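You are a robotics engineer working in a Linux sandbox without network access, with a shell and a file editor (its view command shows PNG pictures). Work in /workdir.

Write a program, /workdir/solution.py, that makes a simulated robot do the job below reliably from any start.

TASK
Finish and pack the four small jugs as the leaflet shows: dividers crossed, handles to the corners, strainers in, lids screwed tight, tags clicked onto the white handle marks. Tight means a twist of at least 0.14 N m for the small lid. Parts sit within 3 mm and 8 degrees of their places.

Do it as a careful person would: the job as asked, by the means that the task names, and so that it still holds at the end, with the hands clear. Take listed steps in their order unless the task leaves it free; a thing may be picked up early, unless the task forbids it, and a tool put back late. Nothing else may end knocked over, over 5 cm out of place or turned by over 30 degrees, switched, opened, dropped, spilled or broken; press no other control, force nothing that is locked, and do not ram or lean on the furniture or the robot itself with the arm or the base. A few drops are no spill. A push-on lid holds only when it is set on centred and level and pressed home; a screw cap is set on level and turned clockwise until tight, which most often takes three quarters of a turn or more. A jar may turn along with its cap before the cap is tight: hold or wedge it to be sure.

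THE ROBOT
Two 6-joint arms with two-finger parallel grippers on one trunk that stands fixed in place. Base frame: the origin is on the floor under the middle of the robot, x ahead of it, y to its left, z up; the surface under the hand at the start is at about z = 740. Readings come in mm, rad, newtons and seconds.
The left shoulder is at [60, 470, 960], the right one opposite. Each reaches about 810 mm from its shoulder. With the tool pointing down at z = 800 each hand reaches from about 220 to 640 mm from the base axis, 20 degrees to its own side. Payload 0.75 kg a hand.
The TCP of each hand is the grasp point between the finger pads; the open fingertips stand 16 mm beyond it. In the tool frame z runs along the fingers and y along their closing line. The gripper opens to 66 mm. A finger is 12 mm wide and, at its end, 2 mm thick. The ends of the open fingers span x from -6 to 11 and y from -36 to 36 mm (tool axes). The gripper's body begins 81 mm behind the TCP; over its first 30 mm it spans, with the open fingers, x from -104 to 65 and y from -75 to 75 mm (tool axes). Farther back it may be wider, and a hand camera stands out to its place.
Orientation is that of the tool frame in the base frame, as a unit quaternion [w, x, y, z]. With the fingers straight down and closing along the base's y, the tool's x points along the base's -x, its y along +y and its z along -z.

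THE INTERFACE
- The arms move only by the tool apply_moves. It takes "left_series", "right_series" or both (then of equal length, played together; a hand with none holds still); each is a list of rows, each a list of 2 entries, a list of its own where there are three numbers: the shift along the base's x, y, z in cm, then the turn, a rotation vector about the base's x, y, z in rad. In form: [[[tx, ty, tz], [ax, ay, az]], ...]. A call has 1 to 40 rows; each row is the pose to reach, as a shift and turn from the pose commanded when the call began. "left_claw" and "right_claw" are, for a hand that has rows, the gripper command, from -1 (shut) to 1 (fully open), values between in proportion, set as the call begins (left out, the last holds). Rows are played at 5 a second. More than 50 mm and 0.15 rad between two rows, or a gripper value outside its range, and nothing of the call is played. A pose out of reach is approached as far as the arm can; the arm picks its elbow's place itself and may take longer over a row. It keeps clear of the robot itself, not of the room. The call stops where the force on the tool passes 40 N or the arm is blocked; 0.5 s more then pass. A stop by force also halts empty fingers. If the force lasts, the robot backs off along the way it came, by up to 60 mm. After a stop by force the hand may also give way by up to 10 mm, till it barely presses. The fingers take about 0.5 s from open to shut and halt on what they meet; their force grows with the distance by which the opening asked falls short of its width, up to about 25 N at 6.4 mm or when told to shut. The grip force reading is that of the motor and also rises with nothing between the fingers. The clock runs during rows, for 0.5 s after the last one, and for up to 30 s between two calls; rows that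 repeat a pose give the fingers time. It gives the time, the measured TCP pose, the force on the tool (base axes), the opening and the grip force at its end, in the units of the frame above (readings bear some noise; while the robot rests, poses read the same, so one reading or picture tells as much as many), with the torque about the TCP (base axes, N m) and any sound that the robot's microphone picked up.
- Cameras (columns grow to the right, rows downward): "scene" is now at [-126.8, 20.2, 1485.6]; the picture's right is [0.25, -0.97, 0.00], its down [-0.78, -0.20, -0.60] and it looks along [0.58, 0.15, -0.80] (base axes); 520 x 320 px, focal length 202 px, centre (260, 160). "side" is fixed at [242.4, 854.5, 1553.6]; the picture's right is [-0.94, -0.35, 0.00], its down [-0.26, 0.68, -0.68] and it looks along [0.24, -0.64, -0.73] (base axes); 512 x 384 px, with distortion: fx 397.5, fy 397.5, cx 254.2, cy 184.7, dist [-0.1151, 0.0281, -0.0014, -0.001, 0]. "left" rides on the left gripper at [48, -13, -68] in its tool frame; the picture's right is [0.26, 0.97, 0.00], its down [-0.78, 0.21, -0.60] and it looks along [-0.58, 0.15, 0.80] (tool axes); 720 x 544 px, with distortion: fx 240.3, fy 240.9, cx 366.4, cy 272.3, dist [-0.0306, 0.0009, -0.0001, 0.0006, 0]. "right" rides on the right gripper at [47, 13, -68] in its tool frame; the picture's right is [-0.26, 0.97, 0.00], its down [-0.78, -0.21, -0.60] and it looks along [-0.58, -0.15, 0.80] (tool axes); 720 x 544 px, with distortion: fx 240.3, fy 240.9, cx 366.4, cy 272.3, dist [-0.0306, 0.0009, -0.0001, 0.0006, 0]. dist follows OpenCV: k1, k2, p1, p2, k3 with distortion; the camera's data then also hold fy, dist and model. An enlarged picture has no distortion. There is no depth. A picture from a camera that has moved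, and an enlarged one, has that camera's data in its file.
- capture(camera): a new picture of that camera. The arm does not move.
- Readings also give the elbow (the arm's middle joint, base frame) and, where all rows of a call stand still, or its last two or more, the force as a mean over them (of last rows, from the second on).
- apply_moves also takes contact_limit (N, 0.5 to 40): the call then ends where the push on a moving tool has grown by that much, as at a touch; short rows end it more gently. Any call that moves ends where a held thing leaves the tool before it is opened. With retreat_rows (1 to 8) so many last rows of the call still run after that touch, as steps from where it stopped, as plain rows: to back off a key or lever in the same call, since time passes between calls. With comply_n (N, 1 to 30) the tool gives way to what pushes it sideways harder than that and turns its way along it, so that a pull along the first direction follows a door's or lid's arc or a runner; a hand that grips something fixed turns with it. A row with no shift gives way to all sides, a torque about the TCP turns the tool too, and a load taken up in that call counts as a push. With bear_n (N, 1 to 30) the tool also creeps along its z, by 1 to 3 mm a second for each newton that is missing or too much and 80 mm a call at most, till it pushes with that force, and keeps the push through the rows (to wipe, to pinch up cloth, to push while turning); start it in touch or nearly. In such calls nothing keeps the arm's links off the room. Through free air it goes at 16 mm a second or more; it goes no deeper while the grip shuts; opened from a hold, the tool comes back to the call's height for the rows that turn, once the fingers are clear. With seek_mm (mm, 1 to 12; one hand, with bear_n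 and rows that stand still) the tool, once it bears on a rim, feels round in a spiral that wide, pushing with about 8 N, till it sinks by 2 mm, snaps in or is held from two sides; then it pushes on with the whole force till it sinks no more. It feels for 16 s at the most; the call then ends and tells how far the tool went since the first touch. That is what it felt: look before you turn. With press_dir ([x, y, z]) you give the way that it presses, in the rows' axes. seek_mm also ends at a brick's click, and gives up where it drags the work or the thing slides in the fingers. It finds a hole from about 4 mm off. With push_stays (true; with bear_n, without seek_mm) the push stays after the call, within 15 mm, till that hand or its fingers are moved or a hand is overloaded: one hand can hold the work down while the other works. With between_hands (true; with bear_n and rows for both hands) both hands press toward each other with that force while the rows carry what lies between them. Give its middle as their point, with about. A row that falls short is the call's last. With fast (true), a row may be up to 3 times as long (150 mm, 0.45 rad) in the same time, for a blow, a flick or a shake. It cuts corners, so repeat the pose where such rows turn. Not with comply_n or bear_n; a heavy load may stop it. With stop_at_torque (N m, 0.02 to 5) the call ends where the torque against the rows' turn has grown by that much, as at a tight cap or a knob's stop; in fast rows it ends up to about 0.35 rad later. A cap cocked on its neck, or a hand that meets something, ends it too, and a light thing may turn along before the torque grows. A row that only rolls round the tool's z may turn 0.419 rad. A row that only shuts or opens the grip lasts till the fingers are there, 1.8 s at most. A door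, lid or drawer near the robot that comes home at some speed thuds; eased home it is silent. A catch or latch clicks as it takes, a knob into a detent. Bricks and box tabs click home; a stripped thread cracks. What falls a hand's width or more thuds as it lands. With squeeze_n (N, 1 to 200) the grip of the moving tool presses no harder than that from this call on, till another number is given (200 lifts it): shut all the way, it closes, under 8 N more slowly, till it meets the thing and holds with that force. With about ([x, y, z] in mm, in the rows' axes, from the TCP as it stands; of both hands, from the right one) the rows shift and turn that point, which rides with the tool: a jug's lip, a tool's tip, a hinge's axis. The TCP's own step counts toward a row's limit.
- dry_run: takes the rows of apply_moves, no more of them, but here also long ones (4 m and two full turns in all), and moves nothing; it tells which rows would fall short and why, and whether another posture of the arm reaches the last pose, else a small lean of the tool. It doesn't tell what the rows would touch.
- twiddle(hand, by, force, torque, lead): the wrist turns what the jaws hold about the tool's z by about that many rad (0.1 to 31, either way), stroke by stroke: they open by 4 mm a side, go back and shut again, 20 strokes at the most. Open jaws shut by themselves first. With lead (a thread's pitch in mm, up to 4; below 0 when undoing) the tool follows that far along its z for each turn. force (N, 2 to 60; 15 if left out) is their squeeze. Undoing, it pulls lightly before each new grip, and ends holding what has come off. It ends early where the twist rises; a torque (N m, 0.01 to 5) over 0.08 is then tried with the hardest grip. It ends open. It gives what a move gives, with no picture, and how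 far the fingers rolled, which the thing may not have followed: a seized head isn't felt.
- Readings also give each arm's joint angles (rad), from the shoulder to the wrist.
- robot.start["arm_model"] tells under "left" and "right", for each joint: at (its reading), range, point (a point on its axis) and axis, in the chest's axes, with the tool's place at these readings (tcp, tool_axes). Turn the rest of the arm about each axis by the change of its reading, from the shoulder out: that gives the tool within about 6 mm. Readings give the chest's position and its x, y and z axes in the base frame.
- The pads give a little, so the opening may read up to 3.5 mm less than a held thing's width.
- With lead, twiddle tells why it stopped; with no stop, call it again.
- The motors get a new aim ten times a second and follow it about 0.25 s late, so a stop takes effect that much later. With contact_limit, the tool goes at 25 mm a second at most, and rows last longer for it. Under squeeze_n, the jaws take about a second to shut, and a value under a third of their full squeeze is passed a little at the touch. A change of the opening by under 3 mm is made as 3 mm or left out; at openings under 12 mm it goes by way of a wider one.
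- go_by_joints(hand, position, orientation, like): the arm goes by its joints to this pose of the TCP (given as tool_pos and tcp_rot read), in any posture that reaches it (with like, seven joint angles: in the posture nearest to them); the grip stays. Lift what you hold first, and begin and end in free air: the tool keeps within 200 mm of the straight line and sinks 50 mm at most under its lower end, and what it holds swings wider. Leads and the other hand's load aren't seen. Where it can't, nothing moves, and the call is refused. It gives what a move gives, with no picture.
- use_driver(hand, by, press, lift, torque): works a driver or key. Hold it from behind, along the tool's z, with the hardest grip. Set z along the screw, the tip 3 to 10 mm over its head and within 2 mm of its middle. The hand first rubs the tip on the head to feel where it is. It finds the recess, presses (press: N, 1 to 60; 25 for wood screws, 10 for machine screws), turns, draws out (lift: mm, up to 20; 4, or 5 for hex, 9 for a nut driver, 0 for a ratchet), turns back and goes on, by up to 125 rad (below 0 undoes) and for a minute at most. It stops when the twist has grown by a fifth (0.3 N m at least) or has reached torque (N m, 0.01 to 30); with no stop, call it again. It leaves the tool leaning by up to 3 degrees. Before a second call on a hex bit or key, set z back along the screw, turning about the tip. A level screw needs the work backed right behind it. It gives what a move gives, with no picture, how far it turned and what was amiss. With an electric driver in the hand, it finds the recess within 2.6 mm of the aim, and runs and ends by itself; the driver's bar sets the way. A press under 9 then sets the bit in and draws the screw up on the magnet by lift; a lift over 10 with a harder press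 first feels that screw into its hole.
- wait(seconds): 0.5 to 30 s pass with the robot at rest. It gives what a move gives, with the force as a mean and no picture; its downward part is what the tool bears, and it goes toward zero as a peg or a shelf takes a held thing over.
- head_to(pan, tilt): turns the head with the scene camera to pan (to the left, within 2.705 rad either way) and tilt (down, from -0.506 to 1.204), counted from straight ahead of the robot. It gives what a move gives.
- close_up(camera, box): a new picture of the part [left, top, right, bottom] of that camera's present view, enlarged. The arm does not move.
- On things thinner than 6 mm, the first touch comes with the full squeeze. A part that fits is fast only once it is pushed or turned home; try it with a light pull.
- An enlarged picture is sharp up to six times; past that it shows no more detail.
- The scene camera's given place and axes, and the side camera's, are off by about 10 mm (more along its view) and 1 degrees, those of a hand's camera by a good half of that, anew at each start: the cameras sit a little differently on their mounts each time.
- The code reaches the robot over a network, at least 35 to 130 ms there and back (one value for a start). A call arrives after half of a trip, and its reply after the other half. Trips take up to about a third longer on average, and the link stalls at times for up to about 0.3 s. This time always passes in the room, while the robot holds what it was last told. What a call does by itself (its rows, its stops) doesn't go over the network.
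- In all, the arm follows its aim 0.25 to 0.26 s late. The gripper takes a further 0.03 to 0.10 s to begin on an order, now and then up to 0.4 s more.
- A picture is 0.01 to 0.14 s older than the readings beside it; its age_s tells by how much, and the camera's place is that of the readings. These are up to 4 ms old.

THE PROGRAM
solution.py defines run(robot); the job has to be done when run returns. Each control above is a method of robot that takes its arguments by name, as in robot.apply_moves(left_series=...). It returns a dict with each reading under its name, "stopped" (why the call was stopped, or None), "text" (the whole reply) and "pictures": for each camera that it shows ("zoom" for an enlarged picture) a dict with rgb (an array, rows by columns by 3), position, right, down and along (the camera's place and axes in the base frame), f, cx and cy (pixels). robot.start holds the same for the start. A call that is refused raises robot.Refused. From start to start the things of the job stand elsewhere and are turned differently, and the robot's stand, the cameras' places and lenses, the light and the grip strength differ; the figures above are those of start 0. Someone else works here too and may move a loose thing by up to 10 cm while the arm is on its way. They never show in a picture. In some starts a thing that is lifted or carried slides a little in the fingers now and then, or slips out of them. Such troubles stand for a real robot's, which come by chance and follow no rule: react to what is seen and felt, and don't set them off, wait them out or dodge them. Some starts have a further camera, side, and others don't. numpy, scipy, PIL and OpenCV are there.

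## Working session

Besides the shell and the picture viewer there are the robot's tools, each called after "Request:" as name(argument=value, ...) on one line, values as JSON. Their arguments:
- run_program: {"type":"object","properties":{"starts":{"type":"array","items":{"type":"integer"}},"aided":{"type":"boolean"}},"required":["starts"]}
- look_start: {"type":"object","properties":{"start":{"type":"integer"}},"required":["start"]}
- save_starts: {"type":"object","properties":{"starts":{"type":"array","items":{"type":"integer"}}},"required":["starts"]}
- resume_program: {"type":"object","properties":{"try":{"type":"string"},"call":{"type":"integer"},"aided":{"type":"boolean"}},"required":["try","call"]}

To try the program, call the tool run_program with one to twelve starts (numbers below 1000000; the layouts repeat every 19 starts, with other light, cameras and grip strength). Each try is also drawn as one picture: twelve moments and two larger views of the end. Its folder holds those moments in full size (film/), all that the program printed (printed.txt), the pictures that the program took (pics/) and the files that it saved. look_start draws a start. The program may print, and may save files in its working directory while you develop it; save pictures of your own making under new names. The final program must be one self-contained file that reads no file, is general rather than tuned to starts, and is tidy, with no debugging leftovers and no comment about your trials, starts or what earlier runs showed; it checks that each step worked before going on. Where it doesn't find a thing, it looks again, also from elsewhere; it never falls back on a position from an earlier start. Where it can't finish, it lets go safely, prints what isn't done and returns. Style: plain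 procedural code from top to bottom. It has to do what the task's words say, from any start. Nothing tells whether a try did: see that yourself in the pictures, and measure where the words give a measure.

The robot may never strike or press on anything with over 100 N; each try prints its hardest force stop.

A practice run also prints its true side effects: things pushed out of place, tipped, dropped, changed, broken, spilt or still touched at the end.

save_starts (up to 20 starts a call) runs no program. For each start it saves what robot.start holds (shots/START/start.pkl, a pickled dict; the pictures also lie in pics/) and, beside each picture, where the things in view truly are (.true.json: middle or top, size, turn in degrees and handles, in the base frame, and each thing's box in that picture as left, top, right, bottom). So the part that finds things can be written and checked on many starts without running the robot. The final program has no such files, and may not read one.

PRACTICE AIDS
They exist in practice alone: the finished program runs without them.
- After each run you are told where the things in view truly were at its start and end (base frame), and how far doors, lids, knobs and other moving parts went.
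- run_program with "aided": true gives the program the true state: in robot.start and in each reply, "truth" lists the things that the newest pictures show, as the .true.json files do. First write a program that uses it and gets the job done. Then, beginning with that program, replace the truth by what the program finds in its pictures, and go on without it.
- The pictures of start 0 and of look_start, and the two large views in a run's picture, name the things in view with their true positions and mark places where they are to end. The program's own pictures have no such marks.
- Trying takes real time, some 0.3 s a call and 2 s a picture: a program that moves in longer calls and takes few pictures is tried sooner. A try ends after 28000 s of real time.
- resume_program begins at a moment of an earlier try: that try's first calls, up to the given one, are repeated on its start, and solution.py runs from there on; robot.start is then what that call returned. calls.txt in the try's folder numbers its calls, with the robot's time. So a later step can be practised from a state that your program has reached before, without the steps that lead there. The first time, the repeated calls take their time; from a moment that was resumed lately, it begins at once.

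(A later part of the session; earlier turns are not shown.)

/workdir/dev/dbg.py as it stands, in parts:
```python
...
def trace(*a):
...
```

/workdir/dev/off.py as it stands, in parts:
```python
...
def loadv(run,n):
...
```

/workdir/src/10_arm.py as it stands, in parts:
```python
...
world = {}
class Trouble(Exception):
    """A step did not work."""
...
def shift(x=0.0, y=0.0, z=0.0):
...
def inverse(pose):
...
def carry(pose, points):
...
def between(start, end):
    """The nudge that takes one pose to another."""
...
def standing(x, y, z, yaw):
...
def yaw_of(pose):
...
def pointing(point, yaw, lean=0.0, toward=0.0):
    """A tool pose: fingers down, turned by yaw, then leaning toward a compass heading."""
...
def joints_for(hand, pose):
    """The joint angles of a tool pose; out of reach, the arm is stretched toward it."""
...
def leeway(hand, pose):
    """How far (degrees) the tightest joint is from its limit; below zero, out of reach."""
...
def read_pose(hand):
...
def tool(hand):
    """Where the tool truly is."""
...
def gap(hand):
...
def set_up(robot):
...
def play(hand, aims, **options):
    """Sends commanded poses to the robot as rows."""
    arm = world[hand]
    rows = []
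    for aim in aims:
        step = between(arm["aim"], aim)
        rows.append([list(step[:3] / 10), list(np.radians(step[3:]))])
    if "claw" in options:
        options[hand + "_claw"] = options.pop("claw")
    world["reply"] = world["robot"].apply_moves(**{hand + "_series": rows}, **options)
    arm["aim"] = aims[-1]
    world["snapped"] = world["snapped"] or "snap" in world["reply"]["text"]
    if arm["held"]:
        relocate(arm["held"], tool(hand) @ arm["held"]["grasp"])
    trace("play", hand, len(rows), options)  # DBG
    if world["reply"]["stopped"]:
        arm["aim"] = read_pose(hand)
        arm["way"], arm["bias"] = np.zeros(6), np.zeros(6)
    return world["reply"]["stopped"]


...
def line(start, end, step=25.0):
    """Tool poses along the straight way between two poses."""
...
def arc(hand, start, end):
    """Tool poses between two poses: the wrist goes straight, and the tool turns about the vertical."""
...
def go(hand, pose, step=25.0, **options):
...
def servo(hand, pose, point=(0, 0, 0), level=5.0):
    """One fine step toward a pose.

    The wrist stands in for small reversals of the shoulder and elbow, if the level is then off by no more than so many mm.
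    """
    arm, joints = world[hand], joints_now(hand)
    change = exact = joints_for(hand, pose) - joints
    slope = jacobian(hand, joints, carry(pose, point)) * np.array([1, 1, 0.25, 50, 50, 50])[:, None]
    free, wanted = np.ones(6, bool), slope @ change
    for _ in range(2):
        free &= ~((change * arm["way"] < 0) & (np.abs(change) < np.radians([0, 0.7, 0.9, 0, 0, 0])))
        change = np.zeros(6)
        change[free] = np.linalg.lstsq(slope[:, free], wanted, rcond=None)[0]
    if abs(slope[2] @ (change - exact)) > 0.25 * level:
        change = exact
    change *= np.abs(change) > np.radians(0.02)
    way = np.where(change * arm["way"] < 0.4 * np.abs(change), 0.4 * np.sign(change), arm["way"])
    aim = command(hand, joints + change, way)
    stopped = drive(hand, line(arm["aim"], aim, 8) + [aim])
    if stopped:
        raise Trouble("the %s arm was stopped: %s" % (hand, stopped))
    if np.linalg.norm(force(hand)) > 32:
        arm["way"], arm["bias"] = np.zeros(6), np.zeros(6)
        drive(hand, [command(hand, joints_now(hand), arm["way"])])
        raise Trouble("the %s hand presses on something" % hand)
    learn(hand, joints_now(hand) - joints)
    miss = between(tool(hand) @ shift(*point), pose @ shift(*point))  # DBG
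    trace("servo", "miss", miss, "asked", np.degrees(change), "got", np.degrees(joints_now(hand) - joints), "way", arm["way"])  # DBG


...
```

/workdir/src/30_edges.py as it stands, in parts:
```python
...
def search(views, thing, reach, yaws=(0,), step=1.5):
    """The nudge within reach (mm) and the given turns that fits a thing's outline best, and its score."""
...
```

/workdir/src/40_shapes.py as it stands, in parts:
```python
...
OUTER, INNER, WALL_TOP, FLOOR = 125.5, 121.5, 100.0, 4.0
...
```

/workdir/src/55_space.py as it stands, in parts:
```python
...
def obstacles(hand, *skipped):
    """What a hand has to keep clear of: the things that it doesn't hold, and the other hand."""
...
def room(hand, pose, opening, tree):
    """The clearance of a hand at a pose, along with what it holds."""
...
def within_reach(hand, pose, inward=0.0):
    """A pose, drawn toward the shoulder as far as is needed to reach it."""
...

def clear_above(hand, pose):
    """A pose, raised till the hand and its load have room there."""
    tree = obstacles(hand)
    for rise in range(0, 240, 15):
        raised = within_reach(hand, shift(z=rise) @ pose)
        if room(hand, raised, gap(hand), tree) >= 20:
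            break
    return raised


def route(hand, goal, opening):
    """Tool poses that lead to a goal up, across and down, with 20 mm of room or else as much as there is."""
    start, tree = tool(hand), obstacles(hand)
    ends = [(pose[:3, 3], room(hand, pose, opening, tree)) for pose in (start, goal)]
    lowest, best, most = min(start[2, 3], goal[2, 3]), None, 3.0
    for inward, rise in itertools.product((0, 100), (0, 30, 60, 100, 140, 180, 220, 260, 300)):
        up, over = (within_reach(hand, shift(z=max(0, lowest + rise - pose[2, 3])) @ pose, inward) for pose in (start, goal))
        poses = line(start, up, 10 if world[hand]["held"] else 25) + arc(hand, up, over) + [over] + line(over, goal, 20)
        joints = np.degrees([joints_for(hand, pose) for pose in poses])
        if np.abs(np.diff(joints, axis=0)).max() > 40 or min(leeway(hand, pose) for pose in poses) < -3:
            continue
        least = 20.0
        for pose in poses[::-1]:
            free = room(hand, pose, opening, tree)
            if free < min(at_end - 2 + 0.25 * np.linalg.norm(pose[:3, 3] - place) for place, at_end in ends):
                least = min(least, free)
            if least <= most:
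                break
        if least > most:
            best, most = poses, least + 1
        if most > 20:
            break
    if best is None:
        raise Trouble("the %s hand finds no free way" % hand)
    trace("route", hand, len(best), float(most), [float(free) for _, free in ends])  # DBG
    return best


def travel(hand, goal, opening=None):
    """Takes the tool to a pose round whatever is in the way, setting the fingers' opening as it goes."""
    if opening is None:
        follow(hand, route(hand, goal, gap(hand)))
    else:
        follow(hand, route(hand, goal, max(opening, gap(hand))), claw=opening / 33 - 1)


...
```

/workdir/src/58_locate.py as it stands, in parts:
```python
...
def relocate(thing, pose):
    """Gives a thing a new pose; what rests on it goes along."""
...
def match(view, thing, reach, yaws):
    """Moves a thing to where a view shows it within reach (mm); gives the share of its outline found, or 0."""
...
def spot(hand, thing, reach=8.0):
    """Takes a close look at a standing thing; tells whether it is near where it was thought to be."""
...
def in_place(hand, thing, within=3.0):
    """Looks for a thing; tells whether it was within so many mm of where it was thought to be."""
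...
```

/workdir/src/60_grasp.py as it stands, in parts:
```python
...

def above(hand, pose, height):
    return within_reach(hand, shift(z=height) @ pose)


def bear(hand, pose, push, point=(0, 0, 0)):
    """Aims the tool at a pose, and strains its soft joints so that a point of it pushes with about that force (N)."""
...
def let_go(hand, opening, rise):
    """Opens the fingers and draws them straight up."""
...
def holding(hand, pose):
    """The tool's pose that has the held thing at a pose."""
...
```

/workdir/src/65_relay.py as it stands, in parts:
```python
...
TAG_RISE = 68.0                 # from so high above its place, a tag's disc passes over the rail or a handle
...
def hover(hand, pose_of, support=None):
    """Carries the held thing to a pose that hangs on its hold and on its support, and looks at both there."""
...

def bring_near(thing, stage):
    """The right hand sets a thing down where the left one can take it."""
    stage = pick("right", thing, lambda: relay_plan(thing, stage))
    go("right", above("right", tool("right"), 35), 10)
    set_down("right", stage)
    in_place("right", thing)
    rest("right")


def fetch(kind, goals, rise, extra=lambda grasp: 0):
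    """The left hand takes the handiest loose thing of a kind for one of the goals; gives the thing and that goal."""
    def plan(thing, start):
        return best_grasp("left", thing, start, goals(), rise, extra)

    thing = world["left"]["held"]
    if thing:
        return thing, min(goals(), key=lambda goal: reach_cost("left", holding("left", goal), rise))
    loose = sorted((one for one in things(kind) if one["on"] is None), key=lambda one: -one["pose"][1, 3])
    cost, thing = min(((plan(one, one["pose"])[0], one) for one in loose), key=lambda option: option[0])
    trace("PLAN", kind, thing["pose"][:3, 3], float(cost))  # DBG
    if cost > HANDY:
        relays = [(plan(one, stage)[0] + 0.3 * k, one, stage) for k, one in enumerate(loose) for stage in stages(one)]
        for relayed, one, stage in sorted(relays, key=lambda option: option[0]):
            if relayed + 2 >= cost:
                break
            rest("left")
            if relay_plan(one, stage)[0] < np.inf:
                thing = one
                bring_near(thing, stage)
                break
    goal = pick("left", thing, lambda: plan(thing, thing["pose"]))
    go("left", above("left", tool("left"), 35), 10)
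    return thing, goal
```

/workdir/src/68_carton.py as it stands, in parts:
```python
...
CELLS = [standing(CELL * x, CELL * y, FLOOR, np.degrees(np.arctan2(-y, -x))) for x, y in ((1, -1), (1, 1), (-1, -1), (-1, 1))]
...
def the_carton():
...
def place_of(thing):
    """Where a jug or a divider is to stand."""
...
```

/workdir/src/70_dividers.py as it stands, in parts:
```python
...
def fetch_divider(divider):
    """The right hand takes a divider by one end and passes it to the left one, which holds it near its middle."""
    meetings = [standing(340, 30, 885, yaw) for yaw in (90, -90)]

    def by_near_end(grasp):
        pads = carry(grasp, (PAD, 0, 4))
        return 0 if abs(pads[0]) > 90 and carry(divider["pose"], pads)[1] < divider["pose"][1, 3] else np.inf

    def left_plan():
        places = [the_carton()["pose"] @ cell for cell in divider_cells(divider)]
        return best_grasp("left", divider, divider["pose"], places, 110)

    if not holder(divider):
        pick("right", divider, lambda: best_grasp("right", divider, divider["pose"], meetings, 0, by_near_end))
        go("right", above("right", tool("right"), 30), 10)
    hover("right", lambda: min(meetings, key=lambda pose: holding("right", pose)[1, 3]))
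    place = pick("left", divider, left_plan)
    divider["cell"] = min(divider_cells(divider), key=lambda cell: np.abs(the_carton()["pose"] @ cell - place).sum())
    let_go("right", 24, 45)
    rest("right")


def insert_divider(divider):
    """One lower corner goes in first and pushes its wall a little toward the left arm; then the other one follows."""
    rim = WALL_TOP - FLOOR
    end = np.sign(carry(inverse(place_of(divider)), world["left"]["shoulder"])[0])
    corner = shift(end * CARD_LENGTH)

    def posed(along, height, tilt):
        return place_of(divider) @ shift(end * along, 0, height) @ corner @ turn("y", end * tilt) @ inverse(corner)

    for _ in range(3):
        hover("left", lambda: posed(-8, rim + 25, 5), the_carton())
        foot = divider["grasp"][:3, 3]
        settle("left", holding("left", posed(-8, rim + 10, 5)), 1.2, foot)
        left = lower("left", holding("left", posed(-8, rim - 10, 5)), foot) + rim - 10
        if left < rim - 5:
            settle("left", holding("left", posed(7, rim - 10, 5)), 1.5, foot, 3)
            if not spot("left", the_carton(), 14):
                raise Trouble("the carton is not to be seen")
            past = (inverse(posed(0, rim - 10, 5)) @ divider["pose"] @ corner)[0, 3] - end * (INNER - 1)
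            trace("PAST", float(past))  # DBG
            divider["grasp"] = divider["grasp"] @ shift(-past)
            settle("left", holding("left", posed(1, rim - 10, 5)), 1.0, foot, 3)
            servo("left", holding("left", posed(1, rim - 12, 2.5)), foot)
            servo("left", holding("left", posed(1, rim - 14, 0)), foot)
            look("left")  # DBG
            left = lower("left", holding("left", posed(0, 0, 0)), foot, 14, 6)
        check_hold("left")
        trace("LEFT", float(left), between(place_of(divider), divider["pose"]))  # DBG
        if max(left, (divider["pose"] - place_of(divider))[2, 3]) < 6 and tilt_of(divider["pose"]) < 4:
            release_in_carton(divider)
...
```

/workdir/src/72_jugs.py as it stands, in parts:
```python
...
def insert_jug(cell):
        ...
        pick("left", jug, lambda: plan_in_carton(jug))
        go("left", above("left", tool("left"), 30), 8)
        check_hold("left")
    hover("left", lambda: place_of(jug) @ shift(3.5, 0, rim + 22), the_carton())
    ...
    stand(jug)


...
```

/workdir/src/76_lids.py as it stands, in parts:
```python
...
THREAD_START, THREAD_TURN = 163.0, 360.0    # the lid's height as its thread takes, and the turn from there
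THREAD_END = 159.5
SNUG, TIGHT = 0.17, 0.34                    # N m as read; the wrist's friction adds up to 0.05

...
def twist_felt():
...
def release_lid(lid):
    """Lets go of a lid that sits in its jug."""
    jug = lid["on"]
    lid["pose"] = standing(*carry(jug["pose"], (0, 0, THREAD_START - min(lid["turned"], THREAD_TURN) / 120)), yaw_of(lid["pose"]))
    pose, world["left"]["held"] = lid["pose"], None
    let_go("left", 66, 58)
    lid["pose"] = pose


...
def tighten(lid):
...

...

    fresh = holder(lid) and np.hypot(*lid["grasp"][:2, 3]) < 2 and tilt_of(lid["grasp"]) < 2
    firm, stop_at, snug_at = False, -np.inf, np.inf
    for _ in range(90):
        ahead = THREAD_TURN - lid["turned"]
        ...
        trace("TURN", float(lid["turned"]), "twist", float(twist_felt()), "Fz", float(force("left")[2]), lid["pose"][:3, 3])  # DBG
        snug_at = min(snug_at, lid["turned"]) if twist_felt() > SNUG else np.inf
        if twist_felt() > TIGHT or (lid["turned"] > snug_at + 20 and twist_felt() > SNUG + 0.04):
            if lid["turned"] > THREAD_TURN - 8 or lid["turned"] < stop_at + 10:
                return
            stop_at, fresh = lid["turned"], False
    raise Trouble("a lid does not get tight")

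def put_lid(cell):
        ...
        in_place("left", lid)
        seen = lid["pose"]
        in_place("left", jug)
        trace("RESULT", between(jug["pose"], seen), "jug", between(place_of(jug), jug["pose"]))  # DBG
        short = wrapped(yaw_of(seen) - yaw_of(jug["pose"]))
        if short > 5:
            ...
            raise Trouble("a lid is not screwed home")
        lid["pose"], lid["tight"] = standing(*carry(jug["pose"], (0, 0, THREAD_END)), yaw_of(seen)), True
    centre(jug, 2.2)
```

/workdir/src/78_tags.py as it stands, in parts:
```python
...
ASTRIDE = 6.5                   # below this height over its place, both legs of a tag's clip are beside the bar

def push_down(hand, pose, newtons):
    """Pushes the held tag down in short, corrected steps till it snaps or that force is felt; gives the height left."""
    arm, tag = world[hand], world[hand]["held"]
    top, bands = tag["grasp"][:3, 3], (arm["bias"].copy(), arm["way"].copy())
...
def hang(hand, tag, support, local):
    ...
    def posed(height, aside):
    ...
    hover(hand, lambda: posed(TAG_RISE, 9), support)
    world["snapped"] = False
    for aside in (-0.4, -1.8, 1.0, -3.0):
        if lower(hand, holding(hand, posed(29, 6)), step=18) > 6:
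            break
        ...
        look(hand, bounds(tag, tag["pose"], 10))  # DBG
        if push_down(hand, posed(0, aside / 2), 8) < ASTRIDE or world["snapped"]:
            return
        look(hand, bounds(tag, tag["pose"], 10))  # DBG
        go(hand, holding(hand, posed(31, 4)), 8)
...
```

View /tmp/m.png

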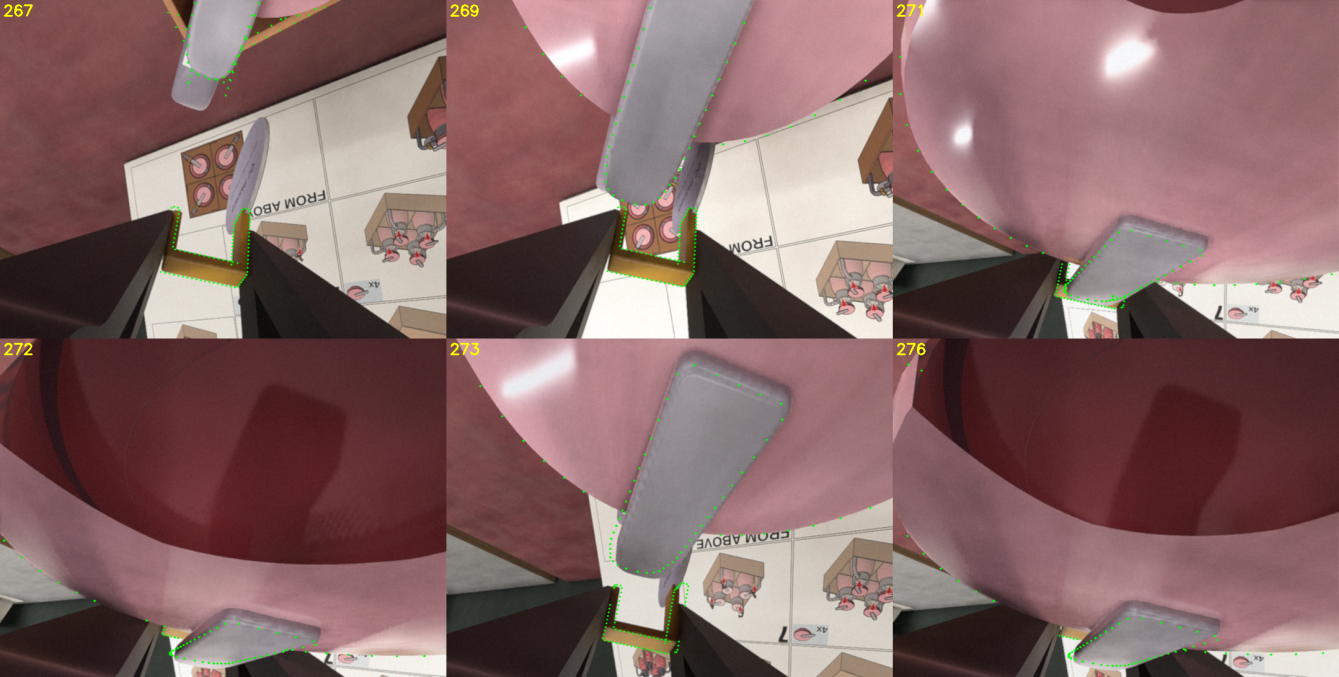

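```bash
cd /workdir && grep -E "^[0-9.]+ play" runs/050_start14/log.txt | python -c "
import sys,re,numpy as np
L=sys.stdin.read().split('\n'); n=0
for i,l in enumerate(L):
    m=re.search(r'lag \[(.*?)\]',l)
    if m and np.linalg.norm(np.array(m.group(1).split(),float)[:3])>35:
        for k in range(i-1,i+4): print(re.sub(' +',' ',L[k])[:260])
        break
"; for r in runs/050_start*; do grep -E "^[0-9.]+ play" $r/log.txt | python -c "
import sys,re,numpy as np
X=np.array([np.array(m.group(1).split(),float) for m in (re.search(r'lag \[(.*?)\]',l) for l in sys.stdin) if m]); a=np.linalg.norm(X[:,:3],axis=1); b=np.linalg.norm(X[:,3:],axis=1); print('$r',np.sort(a)[-4:].round(),np.sort(b)[-4:].round(1))"; done; grep -h -E "route" runs/050_start*/log.txt | awk '{print int($5)}' | sort -n | uniq -c | tr '\n' ' '; grep -h -B3 "no free way" runs/050_start*/log.txt | sed 's/  */ /g' | cut -c1-140
```

```text
406.4 play left 40 {} at [ 384.02 433.77 1216.89] lag [ 23.58 12.99 -14.39 1.15 0.4 27.77] F [0.3, -0.7, -7.7] M [0.02, -0.23, 0.02] gap 59.80 32.90 
409.4 play left 34 {} at [ 363.46 391.24 1218.21] lag [-151.55 112.92 194.97 3.36 1.46 69.15] F [7.1, -0.9, 3.7] M [0.02, -0.11, 0.07] gap 59.80 33.20 
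411.0 play left 11 {} at [ 358.75 392.04 1220.96] lag [-151.55 293.65 353.25 2.82 11.92 34.96] F [7.4, -2.7, 3.9] M [0.01, -0.18, 0.06] gap 59.80 32.40 
412.1 play left 17 {} at [ 355.09 394.81 1224.24] lag [-35.94 449.13 527.61 11.62 13.06 -32.55] F [6.8, -2.1, 2.8] M [0.02, -0.25, 0.02] gap 59.80 33.10 
413.3 play left 12 {} at [ 354.39 395.38 1224.68] lag [132.1 493.42 701.58 20.62 4.12 -30.84] F [5.8, -1.6, 2.5] M [-0.07, -0.07, -0.01] gap 59.80 32.90 
runs/050_start1 [22. 23. 23. 29.] [4.  4.1 4.2 4.3]
runs/050_start14 [1076. 1096. 1107. 1133.] [176.2 176.2 176.8 179.7]
runs/050_start15 [27. 27. 27. 30.] [4.1 4.2 4.3 4.4]
runs/050_start16 [321. 324. 357. 464.] [153.7 158.2 164.3 177.1]
runs/050_start2 [26. 26. 26. 32.] [3.9 3.9 3.9 4.5]
runs/050_start4 [26. 27. 27. 27.] [3.8 3.9 4.  4.4]
runs/050_start7 [21. 22. 23. 26.] [3.4 3.5 3.6 4.2]
runs/050_start9 [26. 26. 26. 26.] [3.8 3.8 3.9 4.6]
      2 4       1 7       1 13       1 15       1 16       1 17       3 18       1 19      13 20     484 21 1688.4 AT tag [ 0.22 -0.21 -0.3 -0.27 -0.06 0.07]
1690.4 play left 4 {'squeeze_n': 14.0, 'left_claw': np.float64(-1.0)} at [458.82 -0.32 814.05] lag [-2.25 2.79 -2.19 0.2 1.43 -0.03] F [-3.2
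1692.0 play left 5 {} at [459.16 -1.62 853.57] lag [ -5.76 4.7 -22.65 1.55 3.04 -0.51] F [0.9, -0.6, -4.8] M [-0.19, -0.09, 0.08] gap 20.80 
1692.0 TROUBLE the left hand finds no free way
--
1614.0 TROUBLE the left arm was stopped: stopped in row 2 (left hand): the arm was blocked; the commanded pose is now the measured one
1617.0 play left 22 {} at [ -17.81 291.15 1136.92] lag [ -33.86 -138.97 -7.1 2.36 3.19 -4.16] F [0.4, -1.1, 3.3] M [0.07, 0.09, 0.0] gap 20.
1619.1 play right 2 {} at [ 253.38 -437.97 1029.92] lag [-1.57 1.84 1.51 0.76 0.51 -0. ] F [1.8, 0.2, -2.4] M [0.0, -0.11, -0.02] gap 66.00 
1619.1 TROUBLE the left hand finds no free way
1622.3 play left 38 {} at [ -38.22 68.41 1109.91] lag [-143.13 -147.42 292.03 34.78 -156.99 -74.26] F [2.0, 3.4, 0.3] M [0.12, -0.28, -0.16]
1623.1 play left 17 {} at [ -37.15 67.44 1110.64] lag [-122.65 -216.08 391.62 -110.71 97.7 56.8 ] F [0.8, 3.6, -0.3] M [0.02, 0.01, 0.0] gap
1625.2 play right 2 {} at [ 253.74 -438.38 1031.12] lag [-1.52 1.38 1.42 0.76 0.47 0.01] F [0.8, 1.0, -2.6] M [-0.01, -0.18, -0.02] gap 66.0
1625.2 TROUBLE the left hand finds no free way
--
1425.1 AT tag [-0.39 0.94 -1.4 0.13 0.23 -0.03]
1427.3 play left 4 {'squeeze_n': 14.0, 'left_claw': np.float64(-1.0)} at [454.12 -4.04 812.88] lag [ 0.49 6. -1.79 0.02 1.24 -0.11] F [-4.7,
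1428.8 play left 5 {} at [453.79 -7.93 851.97] lag [ -4.14 5.85 -24.16 1.67 2.65 -0.35] F [0.9, -2.0, -5.0] M [-0.17, -0.08, 0.06] gap 20.90
1428.8 TROUBLE the left hand finds no free way
--
1551.4 AT tag [-0.25 1.37 -1.39 0.08 -0.01 -0.03]
1553.5 play left 4 {'squeeze_n': 14.0, 'left_claw': np.float64(-1.0)} at [462.96 -2.34 813.13] lag [-0.33 3.16 -3.61 0.19 1.3 0.05] F [-1.5,
1555.1 play left 5 {} at [464.07 -3.86 850.68] lag [ -2.73 6.06 -25.15 1.98 2.7 -0.33] F [1.8, -1.8, -3.9] M [-0.2, -0.13, 0.01] gap 20.60 1
1555.1 TROUBLE the left hand finds no free way
--
1672.7 AT tag [-0.1 0.13 -1.17 -0.05 -0.21 -0.15]
1674.7 play left 4 {'squeeze_n': 14.0, 'left_claw': np.float64(-1.0)} at [462.42 0.08 814.77] lag [-0.25 4.47 -2.44 0.31 1.24 -0.16] F [1.3,
1676.3 play left 5 {} at [462.28 -0.07 850.73] lag [ -3.7 7.29 -26.24 1.63 2.73 -0.02] F [1.9, -1.0, -6.1] M [-0.18, -0.1, 0.08] gap 20.30 1
1676.3 TROUBLE the left hand finds no free way
```

```bash
cd /workdir && python - <<'E'
import re,numpy as np
L=open('runs/050_start16/log.txt').read().split('\n')
for i,l in enumerate(L):
    m=re.search(r'lag \[(.*?)\]',l)
    if m and np.linalg.norm(np.array(m.group(1).split(),float)[:3])>35:
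        for k in range(i-14,i+3):
            if not re.match(r'[\d.]+ (fit|search)',L[k]): print(re.sub(' +',' ',L[k])[:230])
        break
L=open('runs/050_start14/log.txt').read().split('\n')
i=[k for k,l in enumerate(L) if l.startswith('406.4')][0]
for k in range(i-6,i): print(re.sub(' +',' ',L[k])[:200])
E
```

```text
1578.7 hold tag pose [376.28 316.28 946.26] -44.24 tilt 8.81 found 0.53
1578.7 view 247 left
1578.7 match jug [422.03 278.53 745.14] 86.43 0.05 by [ 0.28 -1.73 0.31 -0.05 0.04 129.71] found 0.76 0.76
1582.5 play left 34 {} at [373.01 299.86 956.53] lag [ -38.64 87.12 6.55 -7.86 -16.52 -114.07] F [-5.5, 2.2, -1.7] M [0.03, 0.1, -0.02] gap 20.20 12.20 
1582.5 servo miss [ 37.37 -68.81 -12.85 -4.13 12.5 115.09] asked [ -33.2 54.9 -80.04 101.1 84.83 -225.69] got [-14.46 -0.72 0.35 49.63 -20.12 -70.52] way [-1. -1. 1. 1. -1. -1.]
1590.9 play left 40 {} at [113.4 138.37 947.6 ] lag [-17.95 90.81 15.96 -65.69 40.98 84.54] F [3.8, 6.2, 12.2] M [0.91, -1.09, -0.15] gap 20.20 12.60 
398.0 play left 5 {} at [564.37 411.59 928.24] lag [ -3.67 -1.31 -17.25 -0.23 2.2 0.08] F [0.1, -0.1, -6.9] M [-0.06, -0.24, 0.02] gap 59.80 33.00 
398.0 view 71 left
398.0 fit jug [71] [ 0.39 0.14 -0.41 0.05 -0.22 0.01] sd [0.43 0.42 0.13 0.16 0.15 0.14] found 154/178
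398.0 fit jug [71] [ 0.02 -0.01 -0. -0. -0.01 -0. ] sd [0.43 0.42 0.13 0.16 0.15 0.14] found 154/178
398.0 hold jug pose [561.55 411.28 771.04] 9.24 tilt 0.17 found 0.87
398.0 route left 73 20.67 [18.50261637321961, 26.875633872861773]
```

```bash
cd /workdir && cat > dev/t_short.py <<'E'
def run(robot):
    set_up(robot)
    def show(r): print([l for l in r['text'].split('\n') if not l.startswith(('t:','left_','right_','chest','head'))], r['stopped'], r['left_tool_pos'], [k for k in r if not k.startswith(('left_','right_'))])
    go('left',pointing((480,400,1050),0))
    for far in (8,12,16,20,24,28):
        show(robot.apply_moves(left_series=[[[0,0,0],[0,0,0]]]+[[[far*k/8,0,0],[0,0,0]] for k in range(1,9)]+[[[far,0,0],[0,0,0]]]))
        show(robot.apply_moves(left_series=[[[0,0,0],[0,0,0]]]+[[[-far*k/8,0,0],[0,0,0]] for k in range(1,9)]+[[[-far,0,0],[0,0,0]]]))
E
python mk.py dev/t_short.py
```

```text
2262 lines
```

Request:
run_program(starts=[5])

```text
start 5: the program ran to its end; ended at 34 s after 13 calls; force stops 0; side effects: none; picture: runs/052_start5/film.png
truly, at the start (base frame, mm): 
truly, at the end (base frame, mm): 
m and 0.0 rad)', "left joints allow a turn about the tool's z of: [3.142, -2.793]"] None [588.1, 398.6, 1054.4] ['stopped', 'text', 't', 'left hand out of reach, approached as far as the arm can', "left joints allow a turn about the tool's z of", 'chest position', 'chest axes', 'head pan, tilt', 'pictures']
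["left joints allow a turn about the tool's z of: [3.142, -2.793]"] None [428.7, 400.6, 1050.9] ['stopped', 'text', 't', "left joints allow a turn about the tool's z of", 'chest position', 'chest axes', 'head pan, tilt', 'pictures']
['left hand out of reach, approached as far as the arm can: row 8 (row 8: the arm is stretched; short by 13.0 mm and 0.0 rad)', "left joints allow a turn about the tool's z of: [3.142, -2.793]"] None [587.6, 400.3, 1056.0] ['stopped', 'text', 't', 'left hand out of reach, approached as far as the arm can', "left joints allow a turn about the tool's z of", 'chest position', 'chest axes', 'head pan, tilt', 'pictures']
["left joints allow a turn about the tool's z of: [3.142, -2.793]"] None [389.0, 402.0, 1052.8] ['stopped', 'text', 't', "left joints allow a turn about the tool's z of", 'chest position', 'chest axes', 'head pan, tilt', 'pictures']
['left hand out of reach, approached as far as the arm can: row 8 (row 8: the arm is stretched; short by 10.0 mm and 0.0 rad)', "left joints allow a turn about the tool's z of: [3.142, -2.793]"] None [588.5, 400.6, 1054.3] ['stopped', 'text', 't', 'left hand out of reach, approached as far as the arm can', "left joints allow a turn about the tool's z of", 'chest position', 'chest axes', 'head pan, tilt', 'pictures']
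["left joints allow a turn about the tool's z of: [3.142, -2.793]"] None [349.9, 400.2, 1056.3] ['stopped', 'text', 't', "left joints allow a turn about the tool's z of", 'chest position', 'chest axes', 'head pan, tilt', 'pictures']
['left hand out of reach, approached as far as the arm can: row 8 (row 8: the arm is stretched; short by 6.0 mm and 0.0 rad)', "left joints allow a turn about the tool's z of: [3.142, -2.793]"] None [587.6, 400.0, 1054.6] ['stopped', 'text', 't', 'left hand out of reach, approached as far as the arm can', "left joints allow a turn about the tool's z of", 'chest position', 'chest axes', 'head pan, tilt', 'pictures']
["left joints allow a turn about the tool's z of: [3.316, -2.793]"] None [308.3, 401.2, 1056.4] ['stopped', 'text', 't', "left joints allow a turn about the tool's z of", 'chest position', 'chest axes', 'head pan, tilt', 'pictures']
```

```bash
cd /workdir && python - <<'E'
def sub(p,a,b):
    s=open(p).read(); assert s.count(a)==1,(p,a,s.count(a)); open(p,'w').write(s.replace(a,b))
sub('src/10_arm.py','''    """Sends commanded poses to the robot as rows."""''','''    """Sends commanded poses to the robot as rows; gives the reason if the arm did not get there."""''')
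sub('src/10_arm.py','''    if world["reply"]["stopped"]:
        arm["aim"] = read_pose(hand)
        arm["way"], arm["bias"] = np.zeros(6), np.zeros(6)
    return world["reply"]["stopped"]
''','''    stopped, lag = world["reply"]["stopped"], between(arm["aim"], read_pose(hand))
    if not stopped and (np.linalg.norm(lag[:3]) > 45 or np.linalg.norm(lag[3:]) > 10):
        stopped = "it fell short"
    if stopped:
        arm["aim"] = read_pose(hand)
        arm["way"], arm["bias"] = np.zeros(6), np.zeros(6)
    return stopped
''')
sub('src/10_arm.py','''    change = exact = joints_for(hand, pose) - joints
''','''    change = exact = joints_for(hand, pose) - joints
    if np.abs(change).max() > np.radians(40) or np.linalg.norm((pose - tool(hand))[:3, 3]) > 80:
        raise Trouble("the %s hand is not where it has to be" % hand)
''')
s=open('src/55_space.py').read()
a=s.index('def route('); b=s.index('def travel(')
s=s[:a]+'''def route(hand, goal, opening):
    """Tool poses that lead to a goal up, across and down, by a short way with 20 mm of room or nearly so."""
    start, tree = tool(hand), obstacles(hand)
    ends = [(pose[:3, 3], room(hand, pose, opening, tree)) for pose in (start, goal)]
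    lowest, tightest = min(start[2, 3], goal[2, 3]), min(0, leeway(hand, start), leeway(hand, goal)) - 1
    best, cheapest = None, 25.0
    for inward, rise in sorted(itertools.product((0, 60, 120), (0, 30, 60, 100, 140, 180, 220, 260, 300)), key=sum):
        legs = []
        for pose, step in ((start, 10 if world[hand]["held"] else 25), (goal, 20)):
            height = max(0, lowest + rise - pose[2, 3])
            clear = above(hand, pose, min(height, 50))
            legs.append([pose] + line(pose, clear, step) + line(clear, within_reach(hand, shift(z=height) @ pose, inward), step))
        poses = legs[0][1:] + arc(hand, legs[0][-1], legs[1][-1]) + legs[1][::-1]
        poses = [pose for pose, then in zip(poses, poses[1:]) if np.abs(pose - then).max() > 1e-3] + [goal]
        joints = np.degrees([joints_for(hand, pose) for pose in [start] + poses])
        if np.abs(np.diff(joints, axis=0)).max() > 40 or min(leeway(hand, pose) for pose in poses) < tightest:
            continue
        cost = detour = (inward + rise) / 60
        for pose in poses[::-1]:
            if cost >= cheapest:
                break
            free = room(hand, pose, opening, tree)
            if free < min([20] + [at_end - 2 + 0.25 * np.linalg.norm(pose[:3, 3] - place) for place, at_end in ends]):
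                cost = max(cost, detour + (20 - free) ** 2 / 15 if free > 2.5 else np.inf)
        if cost < cheapest:
            best, cheapest = poses, cost
            chosen = inward, rise, cost - detour  # DBG
    if best is None:
        raise Trouble("the %s hand finds no free way" % hand)
    trace("route", hand, len(best), *chosen, [round(float(free)) for _, free in ends])  # DBG
    return best


'''+s[b:]
s=s.replace('''def clear_above(''','''def above(hand, pose, height):
    return within_reach(hand, shift(z=height) @ pose)


def clear_above(''')
s=s.replace("raised = within_reach(hand, shift(z=rise) @ pose)","raised = above(hand, pose, rise)")
open('src/55_space.py','w').write(s)
sub('src/60_grasp.py','''def above(hand, pose, height):
    return within_reach(hand, shift(z=height) @ pose)


''','')
sub('src/65_relay.py','''def bring_near(thing, stage):''','''def lift(hand):
    """Lifts the held thing off the table, or a tag off the rail."""
    go(hand, above(hand, tool(hand), TAG_RISE if world[hand]["held"]["kind"] == "tag" else 30), 10)


def bring_near(thing, stage):''')
sub('src/65_relay.py','''    go("right", above("right", tool("right"), 35), 10)
''','''    lift("right")
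''')
sub('src/65_relay.py','''    go("left", above("left", tool("left"), 35), 10)
''','''    lift("left")
''')
sub('src/70_dividers.py','''        go("right", above("right", tool("right"), 30), 10)
''','''        lift("right")
''')
sub('src/72_jugs.py','''        go("left", above("left", tool("left"), 30), 8)
''','''        lift("left")
''')
sub('src/70_dividers.py','''    for _ in range(3):
        hover(''','''    def past_wall():
        return (inverse(posed(0, rim - 10, 5)) @ divider["pose"] @ corner)[0, 3] - end * (INNER - 1)

    for _ in range(3):
        hover(''')
sub('src/70_dividers.py','''            if not spot("left", the_carton(), 14):
                raise Trouble("the carton is not to be seen")
            past = (inverse(posed(0, rim - 10, 5)) @ divider["pose"] @ corner)[0, 3] - end * (INNER - 1)
            trace("PAST", float(past))  # DBG
            divider["grasp"] = divider["grasp"] @ shift(-past)
''','''            trace("PAST", float(past_wall()))  # DBG
            relocate(the_carton(), shift(*past_wall() * place_of(divider)[:3, 0]) @ the_carton()["pose"])
            if not spot("left", the_carton(), 14):
                raise Trouble("the carton is not to be seen")
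            trace("PAST", float(past_wall()))  # DBG
            divider["grasp"] = divider["grasp"] @ shift(-past_wall())
''')
# lids
sub('src/76_lids.py','SNUG, TIGHT = 0.17, 0.34                    # N m as read;','SNUG, TIGHT = 0.17, 0.235                   # N m as read;')
sub('src/76_lids.py','''    """Lets go of a lid that sits in its jug."""
    jug = lid["on"]
    lid["pose"] = standing(*carry(jug["pose"], (0, 0, THREAD_START - min(lid["turned"], THREAD_TURN) / 120)), yaw_of(lid["pose"]))
    pose, world["left"]["held"] = lid["pose"], None
    let_go("left", 66, 58)
    lid["pose"] = pose
''','''    """Lets go of a lid that sits in its jug; the jug may have gone along with it."""
    jug, held = lid["on"], lid["pose"]
    along = max(0, lid["turned"] - THREAD_TURN)
    relocate(jug, standing(*held[:2, 3], jug["pose"][2, 3], yaw_of(jug["pose"]) - along))
    lid["turned"] -= along
    lid["pose"] = standing(*carry(jug["pose"], (0, 0, THREAD_START - lid["turned"] / 120)), yaw_of(held))
    let_go("left", 66, 58)
''')
sub('src/76_lids.py','''    firm, stop_at, snug_at = False, -np.inf, np.inf
''','''    firm, stop_at, twists = False, -np.inf, []
''')
sub('src/76_lids.py','''        snug_at = min(snug_at, lid["turned"]) if twist_felt() > SNUG else np.inf
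        if twist_felt() > TIGHT or (lid["turned"] > snug_at + 20 and twist_felt() > SNUG + 0.04):
            if lid["turned"] > THREAD_TURN - 8 or lid["turned"] < stop_at + 10:
                return
            stop_at, fresh = lid["turned"], False
''','''        twists.append(twist_felt())
        if twists[-1] > TIGHT + 0.1 or sum(twists[-3:]) / 3 > TIGHT or sum(twists[-8:]) / 8 > TIGHT - 0.03:
            if lid["turned"] > THREAD_TURN - 8 or lid["turned"] < stop_at + 10:
                return
            stop_at, fresh, twists = lid["turned"], False, []
''')
sub('src/76_lids.py','''        seen = lid["pose"]
        in_place("left", jug)
''','''        seen = lid["pose"]
        jug["pose"] = standing(*seen[:2, 3], jug["pose"][2, 3], yaw_of(jug["pose"]))
        in_place("left", jug)
''')
sub('src/76_lids.py','''        lid["pose"], lid["tight"] = standing(*carry(jug["pose"], (0, 0, THREAD_END)), yaw_of(seen)), True
''','''        lid["pose"], lid["tight"] = jug["pose"] @ standing(0, 0, THREAD_END, np.clip(0.7 * short, -3, 3)), True
''')
# tags
sub('src/78_tags.py','''    world["snapped"] = False
    for aside in (-0.4, -1.8, 1.0, -3.0):
''','''    world["snapped"], aside = False, -0.4
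    for _ in range(5):
''')
sub('src/78_tags.py','''        if push_down(hand, posed(0, aside / 2), 8) < ASTRIDE or world["snapped"]:
            return
''','''        left = push_down(hand, posed(0, aside), 8)
        if left < ASTRIDE or world["snapped"]:
            return
        aside += 1.7 if left > BETWEEN_LEGS else -1.7
''')
sub('src/78_tags.py','''

def push_down''','''
BETWEEN_LEGS = 14.5             # held up above this height, it stands on its long leg, below it on its short one


def push_down''')
s=open('src/78_tags.py').read().replace('bar\n\nBETWEEN','bar\nBETWEEN'); open('src/78_tags.py','w').write(s)
E
sed -n 1,10p src/78_tags.py; python mk.py dev/full.py '_LIMIT=9000'
cat > /tmp/a.py <<'E'
exec(open('/workdir/dev/off.py').read())
import time
v=loadv('runs/050_start14',71); world['robot']=None
jug=world['left']['held']; jug['cell']=min(CELLS,key=lambda c:np.abs(c-jug['cell']).sum())
t=time.time(); P=route('left',within_reach('left',holding('left',place_of(jug)@shift(3.5,0,118))),gap('left')); print(time.time()-t,max(p[2,3] for p in P),min(leeway('left',p) for p in P))
E
python /tmp/a.py
```

```text
# ---------------------------------------------------------------- tags

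TAG_PLACE = shift(MARK[0], 0, MARK[2] + CLIP)
ASTRIDE = 6.5                   # below this height over its place, both legs of a tag's clip are beside the bar
BETWEEN_LEGS = 14.5             # held up above this height, it stands on its long leg, below it on its short one


def push_down(hand, pose, newtons):
2306 lines
route left 34 0 100 0.16 [18, 27]
0.5848608016967773 1028.2428802379611 20.934883017607422
```

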